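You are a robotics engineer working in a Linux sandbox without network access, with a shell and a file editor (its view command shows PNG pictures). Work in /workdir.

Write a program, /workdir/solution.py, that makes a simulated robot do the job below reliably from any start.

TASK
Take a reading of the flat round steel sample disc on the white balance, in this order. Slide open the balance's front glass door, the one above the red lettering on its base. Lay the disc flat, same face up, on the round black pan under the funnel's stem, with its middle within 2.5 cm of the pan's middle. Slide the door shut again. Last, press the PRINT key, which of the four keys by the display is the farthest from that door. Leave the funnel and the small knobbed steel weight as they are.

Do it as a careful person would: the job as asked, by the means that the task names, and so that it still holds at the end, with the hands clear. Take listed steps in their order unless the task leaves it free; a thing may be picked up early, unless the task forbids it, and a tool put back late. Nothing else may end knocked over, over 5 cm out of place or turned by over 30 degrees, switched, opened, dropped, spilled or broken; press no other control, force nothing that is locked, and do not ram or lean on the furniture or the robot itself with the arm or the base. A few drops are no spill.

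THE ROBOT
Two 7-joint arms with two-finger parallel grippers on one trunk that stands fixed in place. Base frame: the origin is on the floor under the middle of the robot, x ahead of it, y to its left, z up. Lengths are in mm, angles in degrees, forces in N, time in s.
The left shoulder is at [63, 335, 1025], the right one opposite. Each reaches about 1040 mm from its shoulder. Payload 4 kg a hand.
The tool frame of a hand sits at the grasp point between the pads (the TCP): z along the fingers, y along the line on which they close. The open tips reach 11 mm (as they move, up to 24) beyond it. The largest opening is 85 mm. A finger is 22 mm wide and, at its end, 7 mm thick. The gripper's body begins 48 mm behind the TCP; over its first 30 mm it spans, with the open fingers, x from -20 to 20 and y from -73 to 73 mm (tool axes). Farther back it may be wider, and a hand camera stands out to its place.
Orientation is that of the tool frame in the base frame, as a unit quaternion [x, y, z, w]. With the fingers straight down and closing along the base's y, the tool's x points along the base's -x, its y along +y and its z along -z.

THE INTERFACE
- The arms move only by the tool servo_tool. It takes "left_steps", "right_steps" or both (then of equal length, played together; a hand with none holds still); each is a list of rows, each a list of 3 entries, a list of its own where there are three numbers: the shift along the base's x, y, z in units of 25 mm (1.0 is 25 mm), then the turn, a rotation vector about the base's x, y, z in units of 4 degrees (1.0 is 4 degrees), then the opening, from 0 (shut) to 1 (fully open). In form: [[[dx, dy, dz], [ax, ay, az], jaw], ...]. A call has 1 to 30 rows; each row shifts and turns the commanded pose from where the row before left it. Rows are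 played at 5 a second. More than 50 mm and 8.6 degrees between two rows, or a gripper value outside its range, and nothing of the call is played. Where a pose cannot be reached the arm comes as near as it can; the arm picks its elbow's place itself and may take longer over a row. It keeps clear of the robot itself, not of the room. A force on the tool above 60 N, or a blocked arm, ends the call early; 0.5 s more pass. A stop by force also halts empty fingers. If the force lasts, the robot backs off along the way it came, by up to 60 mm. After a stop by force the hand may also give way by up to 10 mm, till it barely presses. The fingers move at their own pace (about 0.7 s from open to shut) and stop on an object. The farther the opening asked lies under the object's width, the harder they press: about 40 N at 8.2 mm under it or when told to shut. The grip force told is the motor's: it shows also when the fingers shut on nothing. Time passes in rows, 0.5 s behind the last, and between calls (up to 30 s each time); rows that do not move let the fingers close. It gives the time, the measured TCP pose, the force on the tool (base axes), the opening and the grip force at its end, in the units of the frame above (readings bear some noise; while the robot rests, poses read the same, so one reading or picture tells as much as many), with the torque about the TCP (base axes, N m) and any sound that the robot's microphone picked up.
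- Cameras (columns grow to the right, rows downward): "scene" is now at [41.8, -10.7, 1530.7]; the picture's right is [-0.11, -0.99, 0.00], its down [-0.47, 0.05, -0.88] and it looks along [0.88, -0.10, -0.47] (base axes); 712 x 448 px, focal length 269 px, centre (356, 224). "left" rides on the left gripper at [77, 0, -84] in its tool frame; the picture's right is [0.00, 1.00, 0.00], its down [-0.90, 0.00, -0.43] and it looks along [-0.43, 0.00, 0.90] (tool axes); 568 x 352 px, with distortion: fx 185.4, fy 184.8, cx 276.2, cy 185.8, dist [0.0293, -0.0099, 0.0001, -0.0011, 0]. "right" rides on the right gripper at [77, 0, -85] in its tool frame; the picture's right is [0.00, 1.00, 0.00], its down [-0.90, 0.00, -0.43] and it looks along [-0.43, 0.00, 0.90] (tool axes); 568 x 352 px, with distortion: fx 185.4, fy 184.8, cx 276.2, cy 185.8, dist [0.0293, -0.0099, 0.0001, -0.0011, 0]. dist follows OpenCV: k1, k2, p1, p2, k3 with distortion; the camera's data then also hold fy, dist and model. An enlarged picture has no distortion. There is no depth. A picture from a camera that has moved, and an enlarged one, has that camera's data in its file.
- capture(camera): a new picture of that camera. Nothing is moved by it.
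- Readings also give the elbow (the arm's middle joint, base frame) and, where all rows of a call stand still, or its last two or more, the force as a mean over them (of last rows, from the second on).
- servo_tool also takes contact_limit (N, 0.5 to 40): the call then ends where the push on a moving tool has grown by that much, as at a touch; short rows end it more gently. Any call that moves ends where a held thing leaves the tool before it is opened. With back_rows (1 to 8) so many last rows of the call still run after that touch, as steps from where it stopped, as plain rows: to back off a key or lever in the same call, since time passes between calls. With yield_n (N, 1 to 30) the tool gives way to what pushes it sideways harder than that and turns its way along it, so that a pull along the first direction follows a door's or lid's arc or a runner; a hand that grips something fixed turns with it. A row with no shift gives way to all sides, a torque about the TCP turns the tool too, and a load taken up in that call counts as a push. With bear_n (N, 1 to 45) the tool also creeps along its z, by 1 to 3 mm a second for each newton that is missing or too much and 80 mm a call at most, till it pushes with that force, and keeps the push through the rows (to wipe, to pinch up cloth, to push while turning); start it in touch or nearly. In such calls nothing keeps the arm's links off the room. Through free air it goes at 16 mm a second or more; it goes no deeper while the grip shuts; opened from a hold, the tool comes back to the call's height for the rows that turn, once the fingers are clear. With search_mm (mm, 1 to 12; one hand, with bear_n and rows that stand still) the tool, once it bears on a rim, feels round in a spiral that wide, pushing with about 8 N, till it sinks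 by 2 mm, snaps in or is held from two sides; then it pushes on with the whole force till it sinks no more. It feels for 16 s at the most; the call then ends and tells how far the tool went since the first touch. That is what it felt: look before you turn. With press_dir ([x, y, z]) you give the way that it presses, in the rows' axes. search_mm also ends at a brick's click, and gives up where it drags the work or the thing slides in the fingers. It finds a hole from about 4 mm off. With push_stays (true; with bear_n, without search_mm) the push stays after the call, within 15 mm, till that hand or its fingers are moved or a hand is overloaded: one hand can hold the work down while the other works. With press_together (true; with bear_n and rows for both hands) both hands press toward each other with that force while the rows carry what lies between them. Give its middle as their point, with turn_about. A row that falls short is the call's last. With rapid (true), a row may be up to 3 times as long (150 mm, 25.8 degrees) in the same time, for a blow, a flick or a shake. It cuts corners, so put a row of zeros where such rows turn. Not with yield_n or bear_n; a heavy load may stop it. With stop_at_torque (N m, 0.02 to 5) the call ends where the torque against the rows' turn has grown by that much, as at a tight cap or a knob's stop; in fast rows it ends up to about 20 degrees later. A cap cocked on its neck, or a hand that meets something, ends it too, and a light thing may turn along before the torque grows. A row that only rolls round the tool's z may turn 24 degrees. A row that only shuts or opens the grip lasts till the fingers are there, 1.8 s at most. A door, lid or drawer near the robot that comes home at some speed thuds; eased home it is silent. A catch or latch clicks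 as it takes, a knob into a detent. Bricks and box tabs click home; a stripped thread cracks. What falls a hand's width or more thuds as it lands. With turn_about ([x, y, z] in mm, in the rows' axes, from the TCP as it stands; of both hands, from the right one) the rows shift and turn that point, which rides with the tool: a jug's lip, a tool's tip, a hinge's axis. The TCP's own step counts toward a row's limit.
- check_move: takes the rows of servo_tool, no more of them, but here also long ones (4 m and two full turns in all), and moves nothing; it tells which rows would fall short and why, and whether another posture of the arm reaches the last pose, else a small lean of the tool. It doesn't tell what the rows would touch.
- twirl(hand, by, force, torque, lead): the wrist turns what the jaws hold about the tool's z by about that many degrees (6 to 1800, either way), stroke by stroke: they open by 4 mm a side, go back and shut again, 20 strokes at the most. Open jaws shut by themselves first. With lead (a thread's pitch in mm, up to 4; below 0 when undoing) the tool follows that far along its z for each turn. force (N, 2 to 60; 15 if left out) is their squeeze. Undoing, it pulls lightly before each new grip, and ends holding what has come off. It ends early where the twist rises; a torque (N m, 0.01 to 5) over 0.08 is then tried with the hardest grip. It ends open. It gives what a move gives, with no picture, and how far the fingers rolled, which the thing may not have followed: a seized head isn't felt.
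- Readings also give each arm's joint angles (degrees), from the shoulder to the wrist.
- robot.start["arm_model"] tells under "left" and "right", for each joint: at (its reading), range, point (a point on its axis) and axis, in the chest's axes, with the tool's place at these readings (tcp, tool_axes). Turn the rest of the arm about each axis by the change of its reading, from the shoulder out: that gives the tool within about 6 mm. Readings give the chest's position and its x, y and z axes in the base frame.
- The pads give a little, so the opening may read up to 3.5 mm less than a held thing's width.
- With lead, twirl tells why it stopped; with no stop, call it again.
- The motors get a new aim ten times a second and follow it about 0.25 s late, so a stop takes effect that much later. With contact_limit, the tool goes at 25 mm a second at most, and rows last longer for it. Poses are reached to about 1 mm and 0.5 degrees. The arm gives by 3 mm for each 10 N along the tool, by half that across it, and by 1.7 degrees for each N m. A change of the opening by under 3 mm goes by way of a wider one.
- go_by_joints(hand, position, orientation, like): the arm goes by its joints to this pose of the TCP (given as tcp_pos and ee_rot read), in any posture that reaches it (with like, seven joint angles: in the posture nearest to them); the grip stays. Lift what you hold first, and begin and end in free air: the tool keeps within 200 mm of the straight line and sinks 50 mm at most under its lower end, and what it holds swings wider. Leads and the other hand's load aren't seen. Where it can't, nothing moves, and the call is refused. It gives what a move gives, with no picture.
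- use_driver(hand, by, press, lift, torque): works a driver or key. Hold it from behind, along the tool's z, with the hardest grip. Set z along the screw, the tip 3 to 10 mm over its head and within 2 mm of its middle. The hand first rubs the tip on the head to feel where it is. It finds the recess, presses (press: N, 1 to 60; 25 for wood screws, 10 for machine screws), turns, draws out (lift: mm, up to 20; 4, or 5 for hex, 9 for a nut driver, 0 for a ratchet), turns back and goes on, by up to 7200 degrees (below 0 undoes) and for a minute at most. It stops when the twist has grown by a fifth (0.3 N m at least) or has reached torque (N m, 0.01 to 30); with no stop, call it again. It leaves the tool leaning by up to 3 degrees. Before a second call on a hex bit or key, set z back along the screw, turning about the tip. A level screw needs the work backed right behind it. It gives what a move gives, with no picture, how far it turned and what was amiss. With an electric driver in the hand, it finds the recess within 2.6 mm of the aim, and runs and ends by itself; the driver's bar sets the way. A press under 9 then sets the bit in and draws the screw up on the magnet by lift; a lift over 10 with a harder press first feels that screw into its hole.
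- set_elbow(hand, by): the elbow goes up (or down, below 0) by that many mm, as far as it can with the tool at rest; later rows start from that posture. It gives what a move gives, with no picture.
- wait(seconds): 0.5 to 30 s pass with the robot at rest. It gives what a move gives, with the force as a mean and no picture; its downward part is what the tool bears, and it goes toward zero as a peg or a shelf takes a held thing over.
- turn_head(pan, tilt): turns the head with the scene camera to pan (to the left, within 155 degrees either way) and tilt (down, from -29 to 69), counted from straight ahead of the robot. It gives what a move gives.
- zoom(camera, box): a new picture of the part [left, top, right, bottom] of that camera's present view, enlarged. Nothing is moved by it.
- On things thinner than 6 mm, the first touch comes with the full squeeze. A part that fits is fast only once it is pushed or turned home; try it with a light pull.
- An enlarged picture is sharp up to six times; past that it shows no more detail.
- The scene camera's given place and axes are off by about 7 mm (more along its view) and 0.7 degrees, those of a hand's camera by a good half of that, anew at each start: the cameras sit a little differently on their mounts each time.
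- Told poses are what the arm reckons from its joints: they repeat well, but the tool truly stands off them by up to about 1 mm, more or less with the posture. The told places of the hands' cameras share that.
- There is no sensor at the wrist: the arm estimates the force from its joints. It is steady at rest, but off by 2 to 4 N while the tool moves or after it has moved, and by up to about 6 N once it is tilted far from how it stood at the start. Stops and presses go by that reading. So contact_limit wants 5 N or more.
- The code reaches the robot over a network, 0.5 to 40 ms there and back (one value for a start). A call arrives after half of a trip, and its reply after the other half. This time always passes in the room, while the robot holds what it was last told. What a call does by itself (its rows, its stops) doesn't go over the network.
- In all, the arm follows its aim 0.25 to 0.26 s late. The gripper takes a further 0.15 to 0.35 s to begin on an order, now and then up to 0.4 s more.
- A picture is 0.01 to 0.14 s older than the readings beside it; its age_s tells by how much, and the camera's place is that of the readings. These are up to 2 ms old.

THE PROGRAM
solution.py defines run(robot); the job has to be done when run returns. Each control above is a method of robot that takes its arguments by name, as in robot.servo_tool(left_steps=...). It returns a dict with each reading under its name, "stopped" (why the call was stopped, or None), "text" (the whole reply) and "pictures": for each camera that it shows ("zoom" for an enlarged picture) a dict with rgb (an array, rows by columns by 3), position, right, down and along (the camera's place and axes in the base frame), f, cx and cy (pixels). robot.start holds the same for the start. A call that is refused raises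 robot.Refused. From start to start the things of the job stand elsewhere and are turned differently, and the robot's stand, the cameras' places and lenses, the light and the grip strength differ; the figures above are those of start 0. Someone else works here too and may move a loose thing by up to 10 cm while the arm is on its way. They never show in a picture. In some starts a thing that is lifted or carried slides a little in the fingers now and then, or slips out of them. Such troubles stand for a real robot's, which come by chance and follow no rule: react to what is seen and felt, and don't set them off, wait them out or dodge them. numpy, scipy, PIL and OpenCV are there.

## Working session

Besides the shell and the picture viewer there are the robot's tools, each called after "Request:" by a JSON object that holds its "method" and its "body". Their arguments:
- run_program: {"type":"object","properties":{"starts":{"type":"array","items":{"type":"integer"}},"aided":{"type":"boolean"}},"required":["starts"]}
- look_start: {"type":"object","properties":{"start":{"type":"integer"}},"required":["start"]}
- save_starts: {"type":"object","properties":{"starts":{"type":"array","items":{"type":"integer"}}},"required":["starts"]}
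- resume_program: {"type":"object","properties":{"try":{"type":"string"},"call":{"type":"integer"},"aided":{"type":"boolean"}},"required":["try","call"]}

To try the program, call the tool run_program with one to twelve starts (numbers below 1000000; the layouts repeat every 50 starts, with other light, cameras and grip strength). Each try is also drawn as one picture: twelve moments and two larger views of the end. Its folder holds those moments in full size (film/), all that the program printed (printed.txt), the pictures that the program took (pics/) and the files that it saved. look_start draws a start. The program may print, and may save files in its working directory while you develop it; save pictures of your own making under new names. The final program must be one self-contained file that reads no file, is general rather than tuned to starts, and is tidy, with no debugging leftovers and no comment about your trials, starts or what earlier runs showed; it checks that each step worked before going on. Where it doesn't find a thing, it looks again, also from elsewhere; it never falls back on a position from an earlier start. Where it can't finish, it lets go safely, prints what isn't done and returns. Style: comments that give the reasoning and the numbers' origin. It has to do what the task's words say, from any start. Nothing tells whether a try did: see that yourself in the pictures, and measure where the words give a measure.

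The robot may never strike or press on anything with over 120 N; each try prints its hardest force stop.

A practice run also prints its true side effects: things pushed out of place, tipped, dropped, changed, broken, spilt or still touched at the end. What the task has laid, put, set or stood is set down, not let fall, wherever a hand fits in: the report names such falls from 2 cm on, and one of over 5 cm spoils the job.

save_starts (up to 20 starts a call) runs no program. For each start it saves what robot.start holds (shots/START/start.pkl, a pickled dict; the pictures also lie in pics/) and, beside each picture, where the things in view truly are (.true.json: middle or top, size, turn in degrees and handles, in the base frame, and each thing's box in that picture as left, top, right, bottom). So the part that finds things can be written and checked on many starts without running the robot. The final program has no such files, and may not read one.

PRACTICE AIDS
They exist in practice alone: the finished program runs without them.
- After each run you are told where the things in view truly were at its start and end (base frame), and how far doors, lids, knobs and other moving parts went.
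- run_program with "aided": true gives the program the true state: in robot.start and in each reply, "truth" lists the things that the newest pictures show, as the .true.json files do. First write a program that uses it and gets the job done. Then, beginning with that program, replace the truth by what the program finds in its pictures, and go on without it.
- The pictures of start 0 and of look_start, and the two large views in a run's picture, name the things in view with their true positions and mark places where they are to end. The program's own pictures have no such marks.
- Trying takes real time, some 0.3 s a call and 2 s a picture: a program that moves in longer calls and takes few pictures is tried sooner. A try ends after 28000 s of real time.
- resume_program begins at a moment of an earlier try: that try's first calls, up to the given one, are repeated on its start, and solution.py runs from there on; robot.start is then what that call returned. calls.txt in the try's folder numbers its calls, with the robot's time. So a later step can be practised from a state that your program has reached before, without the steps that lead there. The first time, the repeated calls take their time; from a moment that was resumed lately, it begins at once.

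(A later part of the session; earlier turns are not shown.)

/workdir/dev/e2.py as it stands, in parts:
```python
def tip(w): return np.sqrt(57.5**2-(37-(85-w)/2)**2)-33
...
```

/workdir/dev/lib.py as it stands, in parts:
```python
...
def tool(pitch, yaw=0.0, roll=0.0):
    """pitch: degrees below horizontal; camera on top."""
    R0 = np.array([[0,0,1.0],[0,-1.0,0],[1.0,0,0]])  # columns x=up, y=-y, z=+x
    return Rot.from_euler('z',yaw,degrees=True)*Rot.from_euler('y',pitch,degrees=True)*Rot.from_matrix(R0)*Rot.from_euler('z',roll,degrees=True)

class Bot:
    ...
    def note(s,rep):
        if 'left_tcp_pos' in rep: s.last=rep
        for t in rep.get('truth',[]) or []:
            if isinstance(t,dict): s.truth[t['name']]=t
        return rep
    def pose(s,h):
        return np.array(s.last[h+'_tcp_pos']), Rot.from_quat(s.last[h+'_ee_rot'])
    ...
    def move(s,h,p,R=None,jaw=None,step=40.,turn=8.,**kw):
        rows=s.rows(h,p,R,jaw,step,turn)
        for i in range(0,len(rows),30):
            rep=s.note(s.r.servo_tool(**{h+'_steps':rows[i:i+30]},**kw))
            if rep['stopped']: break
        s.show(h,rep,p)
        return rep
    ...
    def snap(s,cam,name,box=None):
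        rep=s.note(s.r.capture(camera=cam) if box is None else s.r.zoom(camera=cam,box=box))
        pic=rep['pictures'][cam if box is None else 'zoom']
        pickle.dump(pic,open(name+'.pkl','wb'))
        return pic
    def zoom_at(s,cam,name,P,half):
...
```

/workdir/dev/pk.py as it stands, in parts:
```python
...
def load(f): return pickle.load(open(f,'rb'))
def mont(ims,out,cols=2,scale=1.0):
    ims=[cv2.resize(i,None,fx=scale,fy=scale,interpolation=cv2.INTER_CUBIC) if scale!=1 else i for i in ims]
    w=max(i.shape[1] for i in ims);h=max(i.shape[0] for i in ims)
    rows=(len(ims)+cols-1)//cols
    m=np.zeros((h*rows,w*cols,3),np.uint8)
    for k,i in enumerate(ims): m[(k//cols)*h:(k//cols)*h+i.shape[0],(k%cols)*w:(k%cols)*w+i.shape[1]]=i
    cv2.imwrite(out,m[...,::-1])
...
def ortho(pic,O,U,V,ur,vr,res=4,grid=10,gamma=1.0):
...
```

```bash
cd /workdir && sed -e 's/ el \[[^]]*\]//' -e 's/right aim//' -e 's/ at \(\[[^]]*\]\) \[[^]]*\]/ at \1/' runs/006_start0/printed.txt | cut -c1-420 | head -62; grep -n heard runs/006_start0/printed.txt | cut -c1-100; python3 dev/pk.py runs/006_start0 4 0.75 look0 look1 h1 h2 d0 d2 d3 d5 p0 p2 p3 n1 n2 k0 k2 k3
```

```text
left aim [ 300  570 1200] at [298.9, 569.7, 1199.4] F [1.4, -3.2, -1.1] w 85.0 J [-12.6, 4.0, 36.6, 74.8, -2.4, 102.0, 153.4] stop None t 3.0
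 [ 346.1 -147.5 1200.2] at [346.2, -147.0, 1200.2] F [-1.2, 2.7, 1.0] w 85.0 J [34.4, 4.4, 2.5, 73.6, -0.4, 102.1, 57.9] stop None t 5.9
 [ 380 -150 1200] at [380.1, -150.2, 1200.7] F [-1.1, 0.3, -0.2] w 85.0 J [22.5, -14.4, -22.9, 101.9, 24.6, 64.2, -51.6] stop None t 9.0
{'stopped': None, 'text': 'right hand would fall short: row 2 (row 2: joint 4 at its end (1 is at the shoulder); short by 163.0 mm and 0.0 degrees; no clear posture reaches the last pose from here)', 'right hand would fall short': 'row 2 (row 2: joint 4 at its end (1 is at the shoulder); short by 163.0 mm and 0.0 degrees; no clear posture reaches the last pose from here)', 'truth': [{'name': 'balance front door', 'ce
 [ 607.   39. 1100.] at [606.7, 39.3, 1099.0] F [-2.4, -0.6, -0.5] w 85.0 J [35.8, 30.2, -27.7, 94.8, 93.0, 60.2, -112.9] stop None t 11.1
 [ 685.5  -12.  1070.2] at [686.0, -12.5, 1070.8] F [0.0, -1.5, -2.4] w 24.2 J [26.7, 33.2, -24.0, 94.9, 101.5, 49.0, -115.5] stop None t 12.7
 [ 718.5  -12.  1070.2] at [714.8, -12.5, 1069.6] F [-3.7, -1.5, -1.3] w 24.2 J [25.6, 35.6, -23.3, 90.5, 101.2, 47.0, -112.6] stop stopped in row 11 (right hand): the force on the tool changed by as much as was asked; the commanded pose now lies on the row's line, as far along as the tool got t 15.6
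clock: 15.6 tip at [-95.68069853 -91.5        159.37100374]
 [ 712.3  -12.5 1069.6] at [712.3, -12.3, 1069.8] F [-4.0, -1.5, -2.1] w 24.2 J [25.7, 35.3, -23.3, 90.9, 101.3, 47.1, -112.9] stop None t 16.3
 [ 712.3   67.7 1069.8] at [712.1, 67.7, 1069.4] F [-1.1, -2.1, 0.6] w 24.2 J [33.7, 41.9, -23.8, 78.4, 95.4, 53.3, -105.9] stop None t 20.0
clock: 20.0
 [ 712.3  163.7 1069.8] at [712.3, 155.4, 1069.6] F [-2.8, -4.0, 0.2] w 24.6 J [42.4, 50.9, -23.7, 60.0, 89.9, 59.6, -96.1] stop stopped in row 20 (right hand): the force on the tool changed by as much as was asked; the commanded pose now lies on the row's line, as far along as the tool got t 24.7
clock: 24.7 [-124.7   76.4  159.6]
 [ 712.3  149.4 1069.6] at [712.4, 150.1, 1069.4] F [-0.4, -1.4, -1.7] w 24.2 J [41.7, 50.1, -23.6, 61.5, 90.2, 58.8, -96.7] stop None t 25.4
 [ 652.3  149.4 1069.6] at [652.0, 149.2, 1069.7] F [-0.9, -0.3, -1.7] w 24.2 J [45.1, 45.2, -23.1, 71.4, 90.6, 62.2, -104.0] stop None t 26.5
 [ 667.   64. 1090.] at [666.8, 63.8, 1090.3] F [-0.7, -1.9, -1.6] w 66.3 J [36.0, 36.6, -24.0, 83.8, 92.3, 55.9, -106.6] stop None t 28.1
{'name': 'balance front door', 'centre': [742.0, 230.0, 1099.0], 'handles': [[733.0, 148.0, 1090.0]], 'moves': 'slides', 'axis': [0.0, 1.0, 0.0], 'now': 160.0, 'shut_open': [0.0, 160.0]}
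 [ 586.5  -88.  1028.9] at [586.0, -88.2, 1029.2] F [-1.3, -0.3, -0.4] w 66.3 J [27.5, 24.4, -22.3, 121.1, 113.0, 52.7, -139.1] stop None t 29.7
 [626.5 -88.  948.9] at [627.7, -87.7, 948.1] F [-2.3, -1.0, -0.6] w 66.3 J [25.1, 38.1, -20.6, 119.4, 126.5, 57.4, -150.0] stop None t 30.9
 [626.5 -88.  920.9] at [626.0, -87.5, 927.6] F [-0.7, -0.5, 2.2] w 66.3 J [25.2, 41.1, -20.8, 120.0, 128.8, 60.1, -152.7] stop stopped in row 14 (right hand): the force on the tool changed by as much as was asked; the commanded pose now lies on the row's line, as far along as the tool got t 34.2
clock: 34.2 corner at [-199.790658   -166.5           0.23584087]
 [626.  -87.5 930.1] at [625.7, -87.5, 929.6] F [-0.3, -1.0, 0.1] w 66.3 J [25.2, 40.8, -20.9, 120.0, 128.5, 59.9, -152.4] stop None t 34.9
 None at [625.6, -87.6, 930.0] F [-1.0, -1.3, -0.6] w 49.1 J [25.1, 40.8, -20.9, 120.1, 128.6, 59.9, -152.5] stop None t 36.7
off [ 12.4  -0.4 -16. ] [-9.26045815  0.4        18.00010875]
 [625.6 -87.6 950. ] at [626.6, -87.9, 950.0] F [-0.7, -1.3, -2.4] w 49.1 J [24.7, 37.8, -21.3, 119.5, 126.3, 57.5, -149.5] stop None t 38.0
{'name': 'steel sample disc', 'centre': [639.0, -87.0, 934.0], 'size': [50.0, 50.0, 8.0], 'yaw': 8.0, 'tilt': 0, 'foot_top_z': [930.0, 938.0]}
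 [ 664.6   64.4 1041. ] at [663.6, 64.7, 1040.0] F [-1.6, -1.0, -2.2] w 49.1 J [36.4, 40.3, -23.7, 87.9, 98.7, 56.8, -116.0] stop None t 40.5
{'name': 'steel sample disc', 'centre': [676.0, 65.0, 1024.0], 'size': [50.0, 50.0, 8.0], 'yaw': 7.0, 'tilt': 0, 'foot_top_z': [1020.0, 1028.0]}
 [ 792.6   64.4 1038. ] at [793.9, 63.7, 1038.1] F [-1.8, -2.0, -3.2] w 49.1 J [30.7, 50.9, -22.0, 65.7, 94.9, 47.7, -99.5] stop None t 46.3
{'name': 'steel sample disc', 'centre': [806.0, 65.0, 1022.0], 'size': [50.0, 50.0, 8.0], 'yaw': 7.0, 'tilt': 0, 'foot_top_z': [1018.0, 1026.0]}
 [ 792.6   64.4 1018. ] at [792.5, 64.0, 1025.4] F [-0.1, -2.2, 1.6] w 49.1 J [31.1, 51.3, -20.6, 67.7, 97.8, 46.9, -103.6] stop stopped in row 21 (right hand): the force on the tool changed by as much as was asked; the commanded pose now lies on the row's line, as far along as the tool got t 51.2
clock: 51.2 [-32.1 -15.4  99.4] {'name': 'steel sample disc', 'centre': [805.0, 65.0, 1009.0], 'size': [50.0, 50.0, 8.0], 'yaw': 8.0, 'tilt': 0, 'foot_top_z': [1005.0, 1013.0]} {'name': 'weighing pan', 'centre': [837.0, 79.0, 997.0], 'moves': 'slides', 'axis': [0.0, 0.0, -1.0], 'now': 0.5, 'shut_open': [0.0, 3.0]}
 [ 792.5   64.  1027.4] at [792.5, 64.0, 1025.8] F [-0.2, -1.8, -1.2] w 49.1 J [31.1, 51.3, -20.7, 67.6, 97.6, 46.9, -103.3] stop None t 51.9
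 None at [792.6, 64.1, 1026.7] F [-0.3, -0.8, -1.5] w 58.1 J [31.0, 51.2, -21.0, 67.2, 96.8, 46.9, -102.3] stop None t 53.0
{'name': 'steel sample disc', 'centre': [805.0, 65.0, 1010.0], 'size': [50.0, 50.0, 8.0], 'yaw': 8.0, 'tilt': 0, 'foot_top_z': [1006.0, 1014.0]}
 [ 742.6   64.1 1034.7] at [743.1, 63.7, 1034.7] F [-2.5, -0.6, -1.0] w 58.1 J [33.2, 46.1, -20.7, 76.4, 98.2, 49.7, -108.6] stop None t 55.8
{'name': 'steel sample disc', 'centre': [805.0, 65.0, 1010.0], 'size': [50.0, 50.0, 8.0], 'yaw': 8.0, 'tilt': 0, 'foot_top_z': [1006.0, 1014.0]}
 [ 749.5   65.  1033.3] at [750.0, 65.2, 1032.3] F [-2.7, -1.7, -2.9] w 16.0 J [33.0, 47.0, -20.6, 74.9, 97.8, 49.4, -107.6] stop None t 56.9
 [ 755.5   65.  1029.8] at [754.6, 65.1, 1029.9] F [-1.0, -2.3, -1.0] w 16.0 J [33.1, 47.7, -20.5, 73.8, 97.5, 49.6, -107.2] stop None t 58.0
 [ 791.5   65.  1029.8] at [786.3, 65.5, 1030.2] F [-2.7, -0.8, -1.5] w 16.0 J [31.9, 50.6, -20.4, 67.5, 95.6, 47.6, -102.2] stop stopped in row 18 (right hand): the force on the tool changed by as much as was asked; the commanded pose now lies on the row's line, as far along as the tool got t 62.2
clock: 62.2 [-33.19353925 -13.5         99.89944618] {'name': 'steel sample disc', 'centre': [827.0, 66.0, 1010.0], 'size': [50.0, 50.0, 8.0], 'yaw': 9.0, 'tilt': 0, 'foot_top_z': [1006.0, 1014.0]} {'name': 'weighing pan', 'centre': [837.0, 79.0, 998.0], 'moves': 'slides', 'axis': [0.0, 0.0, -1.0], 'now': 0.2, 'shut_open': [0.0, 3.0]}
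 [ 746.3   65.5 1040.2] at [746.7, 65.7, 1040.6] F [-1.1, -0.3, -1.2] w 16.0 J [33.6, 46.3, -20.3, 74.5, 96.3, 49.9, -106.6] stop None t 64.5
 [ 666.3   65.5 1060.2] at [666.0, 65.6, 1060.3] F [-0.6, -0.9, 0.2] w 16.0 J [37.8, 38.5, -21.2, 86.2, 95.4, 55.2, -112.7] stop None t 66.4
 [ 685.5  148.  1070.2] at [686.2, 147.6, 1069.2] F [-1.3, -2.4, -0.4] w 24.2 J [43.6, 47.3, -21.7, 66.5, 89.3, 59.2, -100.2] stop None t 67.5
 [ 710.5  148.  1070.2] at [710.1, 147.6, 1070.8] F [-1.1, -1.2, -1.1] w 24.2 J [41.8, 49.3, -22.8, 62.5, 89.6, 58.2, -97.1] stop None t 69.8
 [ 710.1    7.6 1070.8] at [710.3, 7.8, 1070.9] F [-1.3, -0.4, -0.2] w 24.2 J [29.2, 36.2, -21.1, 88.2, 98.2, 47.4, -111.0] stop None t 75.9
 [ 710.1  -28.4 1070.8] at [710.2, -21.5, 1070.4] F [-0.2, 0.6, -1.2] w 24.2 J [26.3, 33.8, -20.5, 92.6, 101.1, 44.4, -114.1] stop stopped in row 13 (right hand): the force on the tool changed by as much as was asked; the commanded pose now lies on the row's line, as far along as the tool got t 79.3
clock: 79.3 [-126.8 -100.5  160.4]
 [ 710.2  -15.5 1070.4] at [710.1, -16.1, 1070.9] F [-0.8, -1.3, -1.8] w 24.2 J [26.9, 34.2, -20.5, 91.8, 100.5, 45.1, -113.5] stop None t 80.0
 [ 650.2  -15.5 1070.4] at [650.4, -15.5, 1070.4] F [-0.2, -0.7, 0.4] w 24.2 J [30.3, 29.7, -21.7, 100.4, 100.6, 50.0, -119.2] stop None t 81.0
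 [ 647. -151. 1070.] at [647.2, -150.6, 1070.1] F [1.4, -1.3, 0.4] w 0.0 J [4.8, 16.3, -20.5, 111.7, 104.7, 15.0, -127.2] stop None t 83.1
 [ 883.5 -126.3 1031. ] at [884.2, -125.1, 1029.8] F [-1.1, -2.3, -0.9] w 0.0 J [1.8, 48.9, -28.7, 66.0, 69.2, 21.3, -74.5] stop None t 85.1
 [ 883.5 -115.1  992.6] at [883.0, -116.2, 993.3] F [-1.8, -1.4, -0.6] w 0.0 J [6.1, 49.9, -20.6, 68.4, 74.3, 16.3, -84.6] stop None t 86.8
 [ 883.5 -110.1  975.3] at [883.5, -111.5, 981.6] F [-3.5, -2.4, 4.8] w 0.0 J [8.0, 50.6, -17.9, 68.9, 79.1, 15.3, -90.9] stop None t 89.9
clock: 89.9
left_tcp_pos: [299.0, 569.3, 1199.9]
left_ee_rot: [-0.609, 0.793, 0.001, 0.001]
left_force: [-0.2, -2.3, -0.6]
left_ft_torque: [0.33, -0.08, -0.14]
left_grip_width: 85.0
left_grip_force: 0.1
left_joint angles: [-12.5, 3.8, 36.3, 74.9, -2.2, 101.9, 153.2]
76:heard: click [ 0.04391656  0.8154232  -1.4244981 ]
```

View /workdir/pics/v.png

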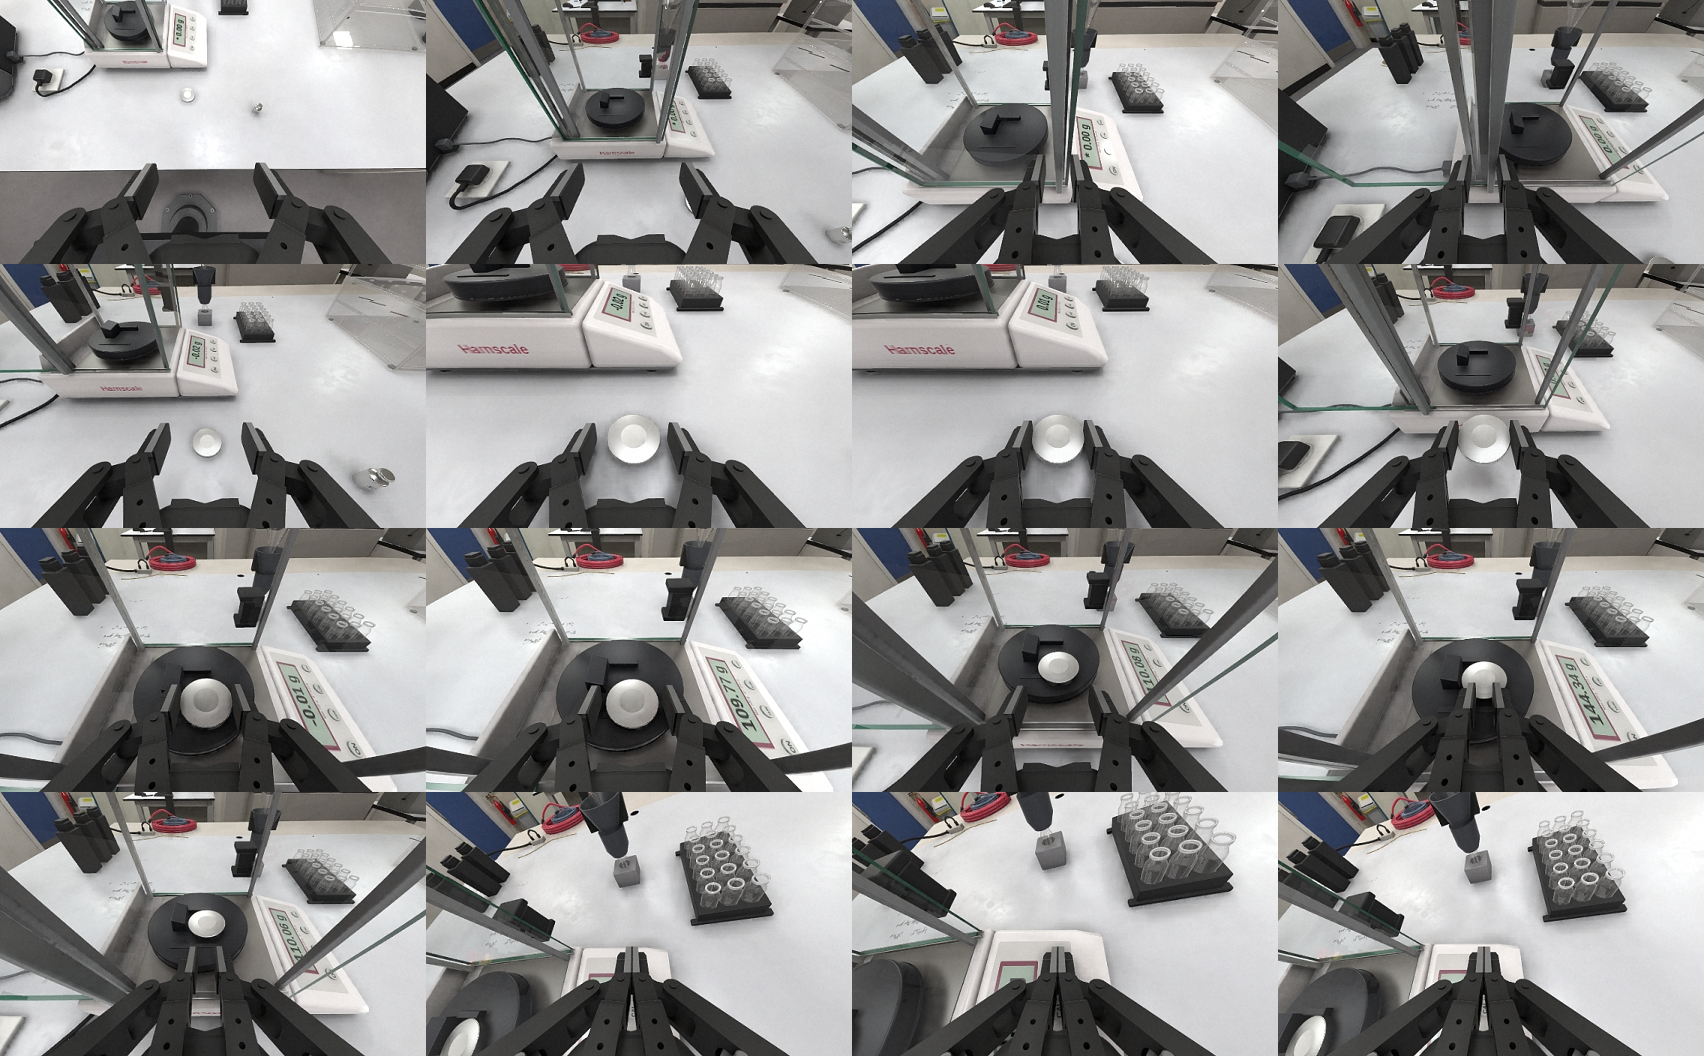

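```bash
cd /workdir && tail -12 runs/006_start0/calls.txt; cat > dev/e3.py <<'EOF'
def run(robot):
    b=Bot(robot); h='right'; b.jaw[h]=0.0
    K=np.array([897,-106,961.]); n=np.array([0,-0.28,0.96])
    TK=Rot.from_euler('x',16,degrees=True)*tool(35,0)
    ck=TK.apply([-11,0,24.2])
    robot.turn_head(pan=-8,tilt=33)
    print(b.pose(h)[0]+ck-K)
    for i in range(12):
        d=-n*(6 if i==0 else 1.5)
        r=b.note(robot.servo_tool(right_steps=[[(d/25).tolist(),[0,0,0],0.0]]))
        print(i,np.round((b.pose(h)[0]+ck-K)@n,2),r['right_force'],[l for l in r['text'].split('\n') if 'heard' in l],[k for k in r if 'heard' in k],[(t['name'],t['now']) for t in r['truth'] if 'key' in t['name']])
        if np.linalg.norm(r['right_force'])>18: break
    r=b.note(robot.servo_tool(right_steps=[[(n*30/25).tolist(),[0,0,0],0.0]]))
    print([l for l in r['text'].split('\n') if 'heard' in l])
    b.move(h,K+[-90,-40,90],TK,jaw=1.0)
    b.zoom_at(h,'z',K+[-60,20,0],90)
EOF
cat dev/lib.py dev/e3.py > solution.py
```

```text
57 81.0 s servo_tool
58 81.0 s capture
59 83.1 s servo_tool
60 85.1 s servo_tool
61 85.1 s capture
62 86.8 s servo_tool
63 86.8 s capture
64 89.9 s servo_tool
65 89.9 s capture
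66 91.0 s servo_tool
67 91.0 s capture
68 92.9 s servo_tool
```

Request:
{"method": "resume_program", "body": {"try": "runs/006_start0", "call": 63, "aided": true}}

```text
start 0: the program ran to its end; ended at 99 s after 16 calls; force stops 0; side effects: none; picture: runs/007_start0/film.png
truly, at the start (base frame, mm): balance front door middle [742.0, 70.0, 1099.0], slid to 0.0 (shut 0.0, open 160.0); steel sample disc middle [638.0, -88.0, 914.0], turned 7.0 degrees; middle of the weighing pan top [825.0, 66.0, 1006.0], turned -90.0 degrees; steel check weight middle [580.0, -305.0, 930.0], turned -90.0 degrees
truly, at the end (base frame, mm): balance front door middle [742.0, 70.0, 1099.0], slid to 0.0 (shut 0.0, open 160.0); steel sample disc middle [827.0, 66.0, 1010.0], turned 9.0 degrees; middle of the weighing pan top [825.0, 66.0, 1006.0], turned -90.0 degrees; balance print key middle [897.0, -105.0, 959.0], slid to -0.0 (shut 0.0, open 2.0); balance tare key middle [817.0, -105.0, 959.0], slid to -0.0 (shut 0.0, open 2.0); balance power key middle [777.0, -105.0, 959.0], slid to -0.0 (shut 0.0, open 2.0); balance calibrate key middle [857.0, -105.0, 959.0], slid to -0.0 (shut 0.0, open 2.0); analytical balance middle [837.0, 42.0, 1072.0], turned -90.0 degrees; weighing pan middle [837.0, 79.0, 998.0], slid to 0.2 (shut 0.0, open 3.0); glass vial middle [1010.0, -228.0, 942.0], turned -90.0 degrees; balance far door middle [934.0, 66.0, 1089.0], slid to 0.0 (shut 0.0, open 160.0); glass vial middle [1010.0, -256.0, 942.0], turned -53.0 degrees; glass vial middle [1009.0, -285.0, 942.0], turned -16.0 degrees; glass vial middle [1043.0, -228.0, 942.0], turned 21.0 degrees; glass vial middle [1042.0, -257.0, 942.0], turned 58.0 degrees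; glass vial middle [1042.0, -285.0, 942.0], turned 95.0 degrees
truly, parts that move: balance front door slides from 0 (shut) to 160 (open) mm: 0 at the start, 0 to 160 on the way, 0 at the end; sample number dial turns from 0 (shut) to 180 (open) degrees: 0 at the start, 0 to 0 on the way, 0 at the end; red stop button slides from 0 (shut) to 5 (open) mm: 0 at the start, 0 to 0 on the way, 0 at the end; weighing pan slides from 0 (shut) to 3 (open) mm: 0 at the start, 0 to 0.5 on the way, 0.2 at the end; balance power key slides from 0 (shut) to 2 (open) mm: -0 at the start, -0 to -0 on the way, -0 at the end; balance far door slides from 0 (shut) to 160 (open) mm: 0 at the start, 0 to 0 on the way, 0 at the end; balance calibrate key slides from 0 (shut) to 2 (open) mm: -0 at the start, -0 to -0 on the way, -0 at the end; balance print key slides from 0 (shut) to 2 (open) mm: -0 at the start, -0 to -0 on the way, -0 at the end
[-0.48586133 -3.89032403 10.49554488]
0 5.56 [-2.0, -0.1, 0.7] [] [] [('balance calibrate key', -0.0)]
1 3.99 [-2.1, 0.7, -1.0] [] [] [('balance calibrate key', -0.0)]
2 2.4 [-1.8, -0.9, 0.0] [] [] [('balance calibrate key', -0.0)]
3 1.26 [-0.2, -0.4, -0.5] [] [] [('balance calibrate key', -0.0)]
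4 -0.26 [2.4, -0.6, 0.7] [] [] [('balance calibrate key', -0.0)]
5 -1.22 [2.9, 0.6, 1.4] ['heard: click'] ['heard'] [('balance calibrate key', -0.0)]
6 -1.29 [3.7, 0.5, 2.6] [] [] [('balance calibrate key', -0.0)]
7 -1.41 [1.1, -0.7, 3.4] [] [] [('balance calibrate key', -0.0)]
8 -1.35 [-1.3, -1.7, 3.9] [] [] [('balance calibrate key', -0.0)]
9 -1.54 [0.1, -2.8, 5.7] [] [] [('balance calibrate key', -0.0)]
10 -1.54 [-0.2, -3.0, 6.9] [] [] [('balance calibrate key', -0.0)]
11 -1.54 [-1.5, -3.6, 6.8] [] [] [('balance calibrate key', -0.0)]
[]
right aim [ 807. -146. 1051.] at [806.8, -145.2, 1053.4] [0.878, -0.063, 0.458, -0.126] F [-0.4, 0.5, -0.1] w 85.0 J [2.2, 36.0, -21.7, 84.1, 76.6, 14.5, -89.7] el [305.8, -327.0, 1366.0] stop None t 99.3
```

```bash
cd /workdir && ls runs/007_start0 runs/007_start0/film; python3 - <<'EOF'
import sys; sys.path.insert(0,'dev')
from pk import *
import glob
z=load('runs/007_start0/z.pkl')
n=np.array([0,-0.28,0.96]); V=np.array([0,-0.96,-0.28])
a=ortho(z,[837,-105,959],[1,0,0],V,(-110,110),(-80,60),res=4,gamma=1.5)
f=sorted(glob.glob('runs/007_start0/film/*'))
ims=[a,z['rgb'],cv2.imread(f[-4])[...,::-1]]
mont(ims,'pics/v.png',2)
EOF
```

```text
runs/007_start0:
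calls.txt
film
film.png
pics
printed.txt
solution.py
z.pkl

runs/007_start0/film:
00_0s.png
01_11s.png
02_16s.png
03_30s.png
04_41s.png
05_46s.png
06_58s.png
07_65s.png
08_76s.png
09_87s.png
10_92s.png
11_99s.png
```

View /workdir/pics/v.png

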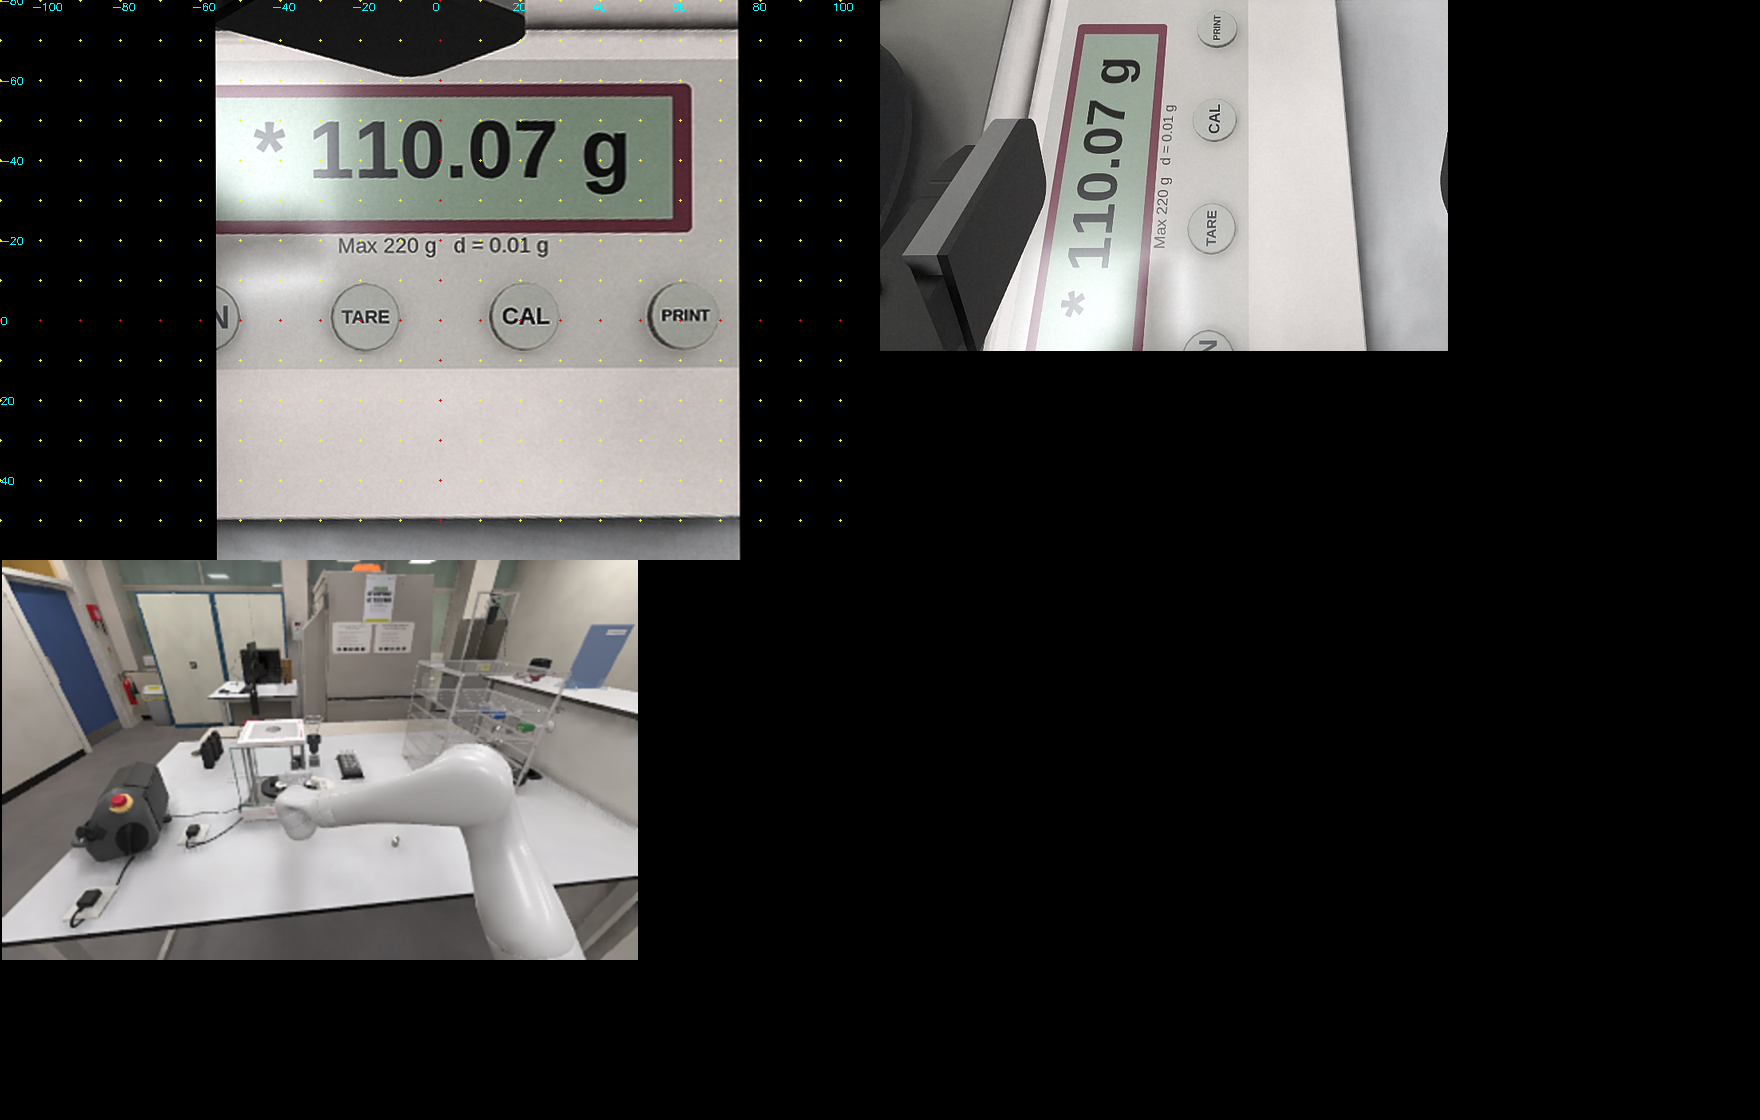

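```bash
cd /workdir && cat > dev/e3.py <<'EOF'
def run(robot):
    b=Bot(robot); h='right'
    D=np.array(b.truth['balance front door']['centre']); B=np.array([D[0]+95,D[1]+9,910])
    p,R=b.pose('left'); b.move('left',[300,570,1200],Rot.from_euler('z',75,degrees=True)*R)
    p,R=b.pose('right')
    b.move('right',p,tool(90,90))
    b.move('right',[380,-150,1200],tool(50,0))
    K=B+[60,-185,51]; n=np.array([0,-0.28,0.96])
    TK=Rot.from_euler('x',16,degrees=True)*tool(35,0)
    ck=TK.apply([-11,0,24.2])
    b.move(h,B+[-190,-230,160],TK,jaw=0.0)
    b.move(h,K+n*50-ck,TK)
    b.move(h,K+n*10-ck,TK)
    for i in range(9):
        d=-n*(6 if i==0 else 1.5)
        r=b.note(robot.servo_tool(right_steps=[[(d/25).tolist(),[0,0,0],0.0]]))
        r2=robot.capture(camera='scene')
        print(i,np.round((b.pose(h)[0]+ck-K)@n,2),r['right_force'],r.get('heard'),[(t['name'][8:],t['now']) for t in r2['truth'] if 'key' in t['name']])
    from pk import proj
EOF
python3 - <<'EOF'
s=open('/workdir/dev/e3.py').read().replace("    from pk import proj\n","""    pic=r2['pictures']['scene']; v=K-pic['position']; z=v@pic['along']; u=pic['cx']+pic['f']*(v@pic['right'])/z; w=pic['cy']+pic['f']*(v@pic['down'])/z
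    b.snap('scene','z',[int(u-60),int(w-38),int(u+60),int(w+38)])
    r=b.note(robot.servo_tool(right_steps=[[(n*30/25).tolist(),[0,0,0],0.0]]))
    b.snap('scene','z2',[int(u-60),int(w-38),int(u+60),int(w+38)])
""")
open('/workdir/dev/e3.py','w').write(s)
EOF
cat dev/lib.py dev/e3.py > solution.py
```

```text
(no output)
```

Request:
{"method": "run_program", "body": {"starts": [25], "aided": true}}

```text
start 25: the program ran to its end; ended at 23 s after 27 calls; force stops 0; side effects: none; picture: runs/008_start25/film.png
truly, at the start (base frame, mm): balance front door middle [792.0, 120.0, 1099.0], slid to 0.0 (shut 0.0, open 160.0); steel sample disc middle [681.0, -113.0, 914.0], turned -46.0 degrees; middle of the weighing pan top [875.0, 116.0, 1006.0], turned -90.0 degrees; balance print key middle [947.0, -55.0, 959.0], slid to -0.0 (shut 0.0, open 2.0); steel check weight middle [630.0, -319.0, 930.0], turned -90.0 degrees
truly, at the end (base frame, mm): balance front door middle [792.0, 120.0, 1099.0], slid to 0.0 (shut 0.0, open 160.0); steel sample disc middle [681.0, -113.0, 914.0], turned -46.0 degrees; middle of the weighing pan top [875.0, 116.0, 1006.0], turned -90.0 degrees; balance print key middle [947.0, -55.0, 959.0], slid to -0.0 (shut 0.0, open 2.0); balance calibrate key middle [907.0, -55.0, 959.0], slid to -0.0 (shut 0.0, open 2.0); balance tare key middle [867.0, -55.0, 959.0], slid to -0.0 (shut 0.0, open 2.0); balance power key middle [827.0, -55.0, 959.0], slid to -0.0 (shut 0.0, open 2.0); glass vial middle [1060.0, -178.0, 942.0], turned -90.0 degrees; analytical balance middle [887.0, 92.0, 1072.0], turned -90.0 degrees; glass vial middle [1060.0, -206.0, 942.0], turned -53.0 degrees; weighing pan middle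 [887.0, 129.0, 998.0], slid to 0.0 (shut 0.0, open 3.0); glass vial middle [1093.0, -178.0, 942.0], turned 21.0 degrees; balance far door middle [984.0, 116.0, 1089.0], slid to 0.0 (shut 0.0, open 160.0); glass vial middle [1059.0, -235.0, 942.0], turned -16.0 degrees; glass vial middle [1092.0, -207.0, 942.0], turned 58.0 degrees; glass vial middle [1125.0, -179.0, 942.0], turned 132.0 degrees
truly, parts that move: balance front door slides from 0 (shut) to 160 (open) mm: 0 at the start, 0 to 0 on the way, 0 at the end; balance print key slides from 0 (shut) to 2 (open) mm: -0 at the start, -0 to 1.5 on the way, -0 at the end; sample number dial turns from 0 (shut) to 180 (open) degrees: 0 at the start, 0 to 0 on the way, 0 at the end; red stop button slides from 0 (shut) to 5 (open) mm: 0 at the start, 0 to 0 on the way, 0 at the end; balance power key slides from 0 (shut) to 2 (open) mm: -0 at the start, -0 to -0 on the way, -0 at the end; balance tare key slides from 0 (shut) to 2 (open) mm: -0 at the start, -0 to -0 on the way, -0 at the end; balance calibrate key slides from 0 (shut) to 2 (open) mm: -0 at the start, -0 to -0 on the way, -0 at the end; weighing pan slides from 0 (shut) to 3 (open) mm: 0 at the start, 0 to 0 on the way, 0 at the end
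left aim [ 300  570 1200] at [299.5, 570.1, 1200.0] [-0.607, 0.794, 0.0, 0.001] F [0.7, 0.3, -0.2] w 85.3 J [-14.2, 3.9, 34.8, 74.7, -2.4, 101.9, 153.7] el [90.0, 343.9, 1444.1] stop None t 3.0
right aim [ 359.4 -109.8 1199.8] at [359.5, -110.1, 1199.5] [0.708, 0.706, -0.001, -0.002] F [-1.3, -0.1, 1.3] w 85.3 J [37.3, 8.8, 1.8, 68.6, -0.5, 102.7, 54.3] el [114.9, -295.0, 1440.8] stop None t 6.0
right aim [ 380 -150 1200] at [380.5, -150.1, 1199.6] [0.941, 0.001, 0.339, 0.0] F [-0.8, 0.2, 3.0] w 85.3 J [28.9, -13.8, -18.5, 102.1, 26.7, 65.0, -53.7] el [-27.0, -384.1, 1432.9] stop None t 9.1
right aim [ 697. -101. 1070.] at [696.5, -100.3, 1069.8] [0.878, -0.063, 0.459, -0.123] F [-0.2, 1.4, 4.5] w 0.0 J [34.3, 22.6, 12.4, 101.3, 81.9, 7.3, -111.5] el [197.8, -243.0, 1413.0] stop None t 11.6
right aim [ 933.5  -76.3 1031. ] at [934.5, -77.7, 1032.2] [0.879, -0.065, 0.457, -0.121] F [0.2, 2.3, 5.6] w 0.0 J [9.8, 57.6, -25.5, 45.2, 52.1, 28.9, -56.2] el [410.1, -276.0, 1253.0] stop None t 13.7
right aim [933.5 -65.1 992.6] at [933.5, -64.7, 992.1] [0.878, -0.066, 0.458, -0.122] F [0.1, 0.6, 5.8] w 0.0 J [12.3, 59.2, -20.0, 48.1, 54.3, 24.0, -62.9] el [413.1, -259.2, 1242.0] stop None t 14.6
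0 3.38 [-0.1, 0.8, 5.0] None [('print key', -0.0), ('calibrate key', -0.0), ('tare key', -0.0), ('power key', -0.0)]
1 2.51 [-0.8, 1.4, 4.9] None [('print key', -0.0), ('calibrate key', -0.0), ('tare key', -0.0), ('power key', -0.0)]
2 0.09 [-0.6, -0.5, 5.4] None [('print key', -0.0), ('calibrate key', -0.0), ('tare key', -0.0), ('power key', -0.0)]
3 -0.65 [-0.8, -0.5, 7.1] None [('print key', 0.0), ('calibrate key', -0.0), ('tare key', -0.0), ('power key', -0.0)]
4 -2.21 [-1.8, -1.0, 8.2] click [('print key', 1.5), ('calibrate key', -0.0), ('tare key', -0.0), ('power key', -0.0)]
5 -2.33 [-2.0, -1.0, 8.4] None [('print key', 1.5), ('calibrate key', -0.0), ('tare key', -0.0), ('power key', -0.0)]
6 -2.33 [-2.1, -1.4, 9.6] None [('print key', 1.5), ('calibrate key', -0.0), ('tare key', -0.0), ('power key', -0.0)]
7 -2.43 [-2.6, -1.2, 10.2] None [('print key', 1.5), ('calibrate key', -0.0), ('tare key', -0.0), ('power key', -0.0)]
8 -2.48 [-3.0, -3.0, 11.7] None [('print key', 1.5), ('calibrate key', -0.0), ('tare key', -0.0), ('power key', -0.0)]
```

```bash
cd /workdir
cat > dev/p1_head.py <<'EOF'
"""Weigh the steel sample disc: door open, disc on the pan, door shut, PRINT.

The hand cameras do all the looking. Each is first calibrated on its own
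fingers; then a small edge model of the balance is fitted to its pictures.
Every contact (glass, door stops, table, pan, key) is found by a light touch.

Lengths are in mm, angles in degrees. A pose is [x, y, z, heading, pitch, roll]
of the TCP: pitch 0 has the fingers level and the camera on top, pitch 90 has
them straight down. The balance's frame has its origin on the table under the
middle of the pan, x from the front door inward, y to the left and z up.
"""
import itertools

import cv2
import numpy as np
from scipy import ndimage
from scipy.spatial.transform import Rotation

# The balance in its own frame, measured in enlarged pictures and by touch.
GLASS_X = -96.0                     # outer face of the front door
BAR_Y, BAR_WIDTH = -91.0, 8.0       # the door's upright handle bar, when shut
DOOR_TRAVEL = 160.0                 # it slides to the left
DOORWAY_Y = -15.0                   # middle of the 148 mm wide opening
PAN_RADIUS, PAN_Z = 68.0, 96.0
# A block, a rail and a strip on the pan leave one flat pocket near its middle
# that takes the disc; this is where the disc's middle lies in it.
POCKET = np.array([-11.0, -13.5])
PRINT_KEY = np.array([60.0, -185.0, 51.0])      # middle of its top
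PANEL_SLOPE = 16.3                  # the key panel falls away to the right
BALANCE_BOXES = np.array([          # lowest and highest corner of each
    [[-111, -116, 0], [111, 150, 324]],         # glass case with lid and handles
    [[-105, -231, 0], [105, 157, 75]],          # base with key panel
    [[-111, 150, 72], [-92, 275, 305]]])        # where the open door stands out

DISC_RADIUS, DISC_HEIGHT = 25.0, 8.0
LABEL_RADIUS = 14.0                 # the round label that marks its top face
THING_HEIGHT = 45.0                 # allowed for the weight, which is 40 mm tall

# The robot: shoulder, link lengths and joint ranges as its arm model has them.
SHOULDER = np.array([63.0, 335.0, 1025.0])
UPPER_ARM, FOREARM, WRIST_TO_TCP = 421.0, 314.0, 310.0
PAD_HALF_WIDTH, MAX_OPENING = 11.0, 85.0
# Balls (x, y, z, radius in the tool frame) that enclose fingers, knuckles,
# body, wrist and cameras.
HAND_BALLS = np.array(
    [[0, s * y, z, r] for s in (-1, 1) for y, z, r in
     [(37, 10, 12), (40, -12, 14), (48, -40, 19), (54, -72, 20), (20, -60, 22)]]
    + [[0, 0, z, r] for z, r in [(-100, 39), (-140, 40), (-190, 46), (-250, 46), (-310, 55)]]
    + [[77, 0, -90, 25], [50, 0, -120, 22], [55, -40, -165, 25], [55, 40, -165, 25]], float)

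# At this pitch the hand passes under the lid, while its body still clears the
# table and the pan by about 20 mm.
LOW_PITCH = 25.0
PICK_OPENING = 68.0                 # 9 mm of room on either side of the disc
TOUCH = 6.0                         # N; the force estimate wanders by up to 4 N


class Trouble(Exception):
    """A step did not work out; the text says which."""


# ---------------------------------------------------------------- geometry

def orientation(pose):
    """The tool's axes (as columns) for a pose, or for each of many poses."""
    level = np.array([[0, 0, 1], [0, -1, 0], [1, 0, 0]])
    return Rotation.from_euler('ZYX', np.asarray(pose)[..., 3:], degrees=True).as_matrix() @ level


def pose_at(point, offset, heading, pitch, roll=0.0):
    """The pose that puts `offset` (tool frame) on `point`."""
    pose = np.r_[point, heading, pitch, roll]
    pose[:3] -= orientation(pose) @ offset
    return pose


def shifted(pose, by):
    return pose + np.r_[by, 0, 0, 0]


def sampled(poses, step, turn):
    """Poses along straight lines through `poses`, without the first one."""
    parts = []
    for a, b in zip(poses, poses[1:]):
        count = max(np.linalg.norm((b - a)[:3]) / step, np.abs((b - a)[3:]).sum() / turn, 1)
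        parts.append(np.linspace(a, b, int(np.ceil(count)) + 1)[1:])
    return np.vstack(parts)


def tip_edge(opening, side):
    """Upper (side 1) or lower (side -1) edge of the fingertips, tool frame.

    The pads swing on 57.5 mm links, so they reach 11 mm past the TCP when open
    and 24 mm when shut.
    """
    reach = np.sqrt(57.5 ** 2 - (37 - (MAX_OPENING - opening) / 2) ** 2) - 33
    return np.array([side * PAD_HALF_WIDTH, 0, reach])


class Frame:
    """An upright frame: the balance's place in the base frame."""

    def __init__(self, place):
        self.origin, self.yaw = np.array(place[:3], float), float(place[3])
        self.axes = Rotation.from_euler('z', self.yaw, degrees=True).as_matrix()

    def point(self, local):
        return np.asarray(local, float) @ self.axes.T + self.origin

    def vector(self, local):
        return self.axes @ local

    def local(self, point):
        return (np.asarray(point, float) - self.origin) @ self.axes

    def pose(self, local, offset=(0, 0, 0), pitch=LOW_PITCH):
        """Facing the door, with `offset` (tool frame) on the point `local`."""
        return pose_at(self.point(local), offset, self.yaw, pitch)


def strain(side, poses):
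    """How awkward the worst of these poses is for an arm: 0 is easy, 1 is too much.

    The joint angles are those of the plain elbow-up posture. The controller can
    also swing the elbow, so this only ranks choices; check_move has the last word.
    """
    poses = np.atleast_2d(poses)
    mirror = np.array([1, -side, 1])            # the left arm is the right one mirrored
    axes = orientation(poses)
    x, z = axes[..., 0] * mirror, axes[..., 2] * mirror
    wrist = poses[:, :3] * mirror - WRIST_TO_TCP * z - SHOULDER * [1, -1, 1]
    far = np.linalg.norm(wrist, axis=1)
    cosine = (FOREARM ** 2 + far ** 2 - UPPER_ARM ** 2) / (2 * FOREARM * far)
    slope = np.arcsin(wrist[:, 2] / far) - np.arccos(np.clip(cosine, -1, 1))
    bearing = np.arctan2(wrist[:, 1], wrist[:, 0])
    forearm = np.c_[np.cos(slope) * np.cos(bearing), np.cos(slope) * np.sin(bearing), np.sin(slope)]
    across = np.c_[-np.sin(bearing), np.cos(bearing), 0 * bearing]

    def dot(a, b):
        return (a * b).sum(axis=1)

    twist = np.degrees(np.arctan2(-dot(z, across), dot(z, np.cross(across, forearm))))
    bend = np.degrees(np.arccos(np.clip(dot(z, forearm), -1, 1)))
    spin = np.degrees(np.arctan2(dot(x, np.cross(forearm, z)), dot(x, forearm)))
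    return max(0.0, np.max([
        (far - 660) / 65, (330 - far) / 80,     # the elbow's range gives 243 to 735 mm
        (np.abs(twist) - 110) / 60, (bend - 95) / 25, (np.abs(spin) - 140) / 45,
        (35 - bend) / 45,                       # a straight wrist may flip over
        (110 - wrist[:, 0] - SHOULDER[0]) / 90]))       # the trunk and head are there
EOF
python3 - <<'EOF'
import sys; sys.path.insert(0,'dev')
src=open('/workdir/dev/p1_head.py').read().replace("    return max(0.0, np.max([","    print(far.round(),twist.round(),bend.round(),spin.round())\n    return max(0.0, np.max([")
exec(src)
print(strain(-1,np.array([412,14,922,0,25,0.])), 'expect 94 63 -162')
print(strain(-1,np.array([795,64,1022,0,25,0.])), 'expect 84 37 -102')
print(strain(-1,np.array([346,-147,1200,90,90,0.])), 'expect 0 102 57')
print(strain(1,np.array([300,570,1200,-105,90,0.])), 'expect 0 102 153')
import pickle
for s in (13,19,32,39,48,31,42): d=pickle.load(open(f'/workdir/shots/{s}/start.pkl','rb')); print(s,d['left_tcp_pos'],d['left_ee_rot'],d['left_joint angles'])
print({tuple(np.round(np.abs(pickle.load(open(f'/workdir/shots/{s}/start.pkl','rb'))[h+'_ee_rot']),1)) for s in range(50) for h in ('left','right')})
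J=np.array([[pickle.load(open(f'/workdir/shots/{s}/start.pkl','rb'))[h+'_joint angles'] for h in ('left','right')] for s in range(50)]); print(J.min(0),J.max(0))
EOF
```

```text
[357.] [93.] [63.] [-161.]
0.47045634040259443 expect 94 63 -162
[616.] [84.] [37.] [-102.]
0.0 expect 84 37 -102
[592.] [-0.] [102.] [56.]
0.27985624874906817 expect 0 102 57
[589.] [-0.] [102.] [150.]
0.27665840761328925 expect 0 102 153
13 [315.3, 570.2, 1200.8] [0.0, 1.0, 0.001, 0.0] [-38.1, 5.7, 6.3, 72.1, -0.6, 102.2, -135.8]
19 [309.3, 574.9, 1199.6] [0.0, 1.0, -0.001, -0.001] [-39.5, 5.7, 6.2, 72.3, -0.7, 102.2, -134.5]
32 [294.0, 590.0, 1199.8] [0.0, 1.0, 0.0, 0.0] [-33.0, 5.5, 17.7, 72.6, -1.7, 102.2, -129.7]
39 [332.6, 549.6, 1199.9] [0.0, 1.0, 0.0, 0.0] [-8.8, 5.8, 35.4, 73.0, -3.4, 102.3, -136.6]
48 [310.8, 574.1, 1200.1] [0.0, 1.0, 0.0, 0.0] [-25.1, 5.6, 22.6, 72.7, -2.2, 102.2, -132.9]
31 [371.6, 270.8, 1200.2] [0.0, 1.0, 0.0, 0.0] [7.0, 1.4, -3.6, 76.9, 0.1, 101.8, 169.4]
42 [373.4, 268.2, 1200.1] [0.0, 1.0, 0.0, 0.0] [7.0, 1.7, -4.0, 76.6, 0.1, 101.7, 168.9]
{(np.float64(0.0), np.float64(1.0), np.float64(0.0), np.float64(0.0))}
[[-3.950e+01 -2.300e+00 -1.420e+01  5.800e+01 -3.400e+00  1.017e+02
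  -1.366e+02]
 [ 2.900e+01 -1.750e+01 -9.000e+00  5.920e+01 -1.000e-01  1.017e+02
   1.384e+02]] [[ 48.1  15.6  35.4  80.5   2.3 110.1 169.4]
 [117.9  15.8  81.   80.4  17.9 109.7 159.6]]
```

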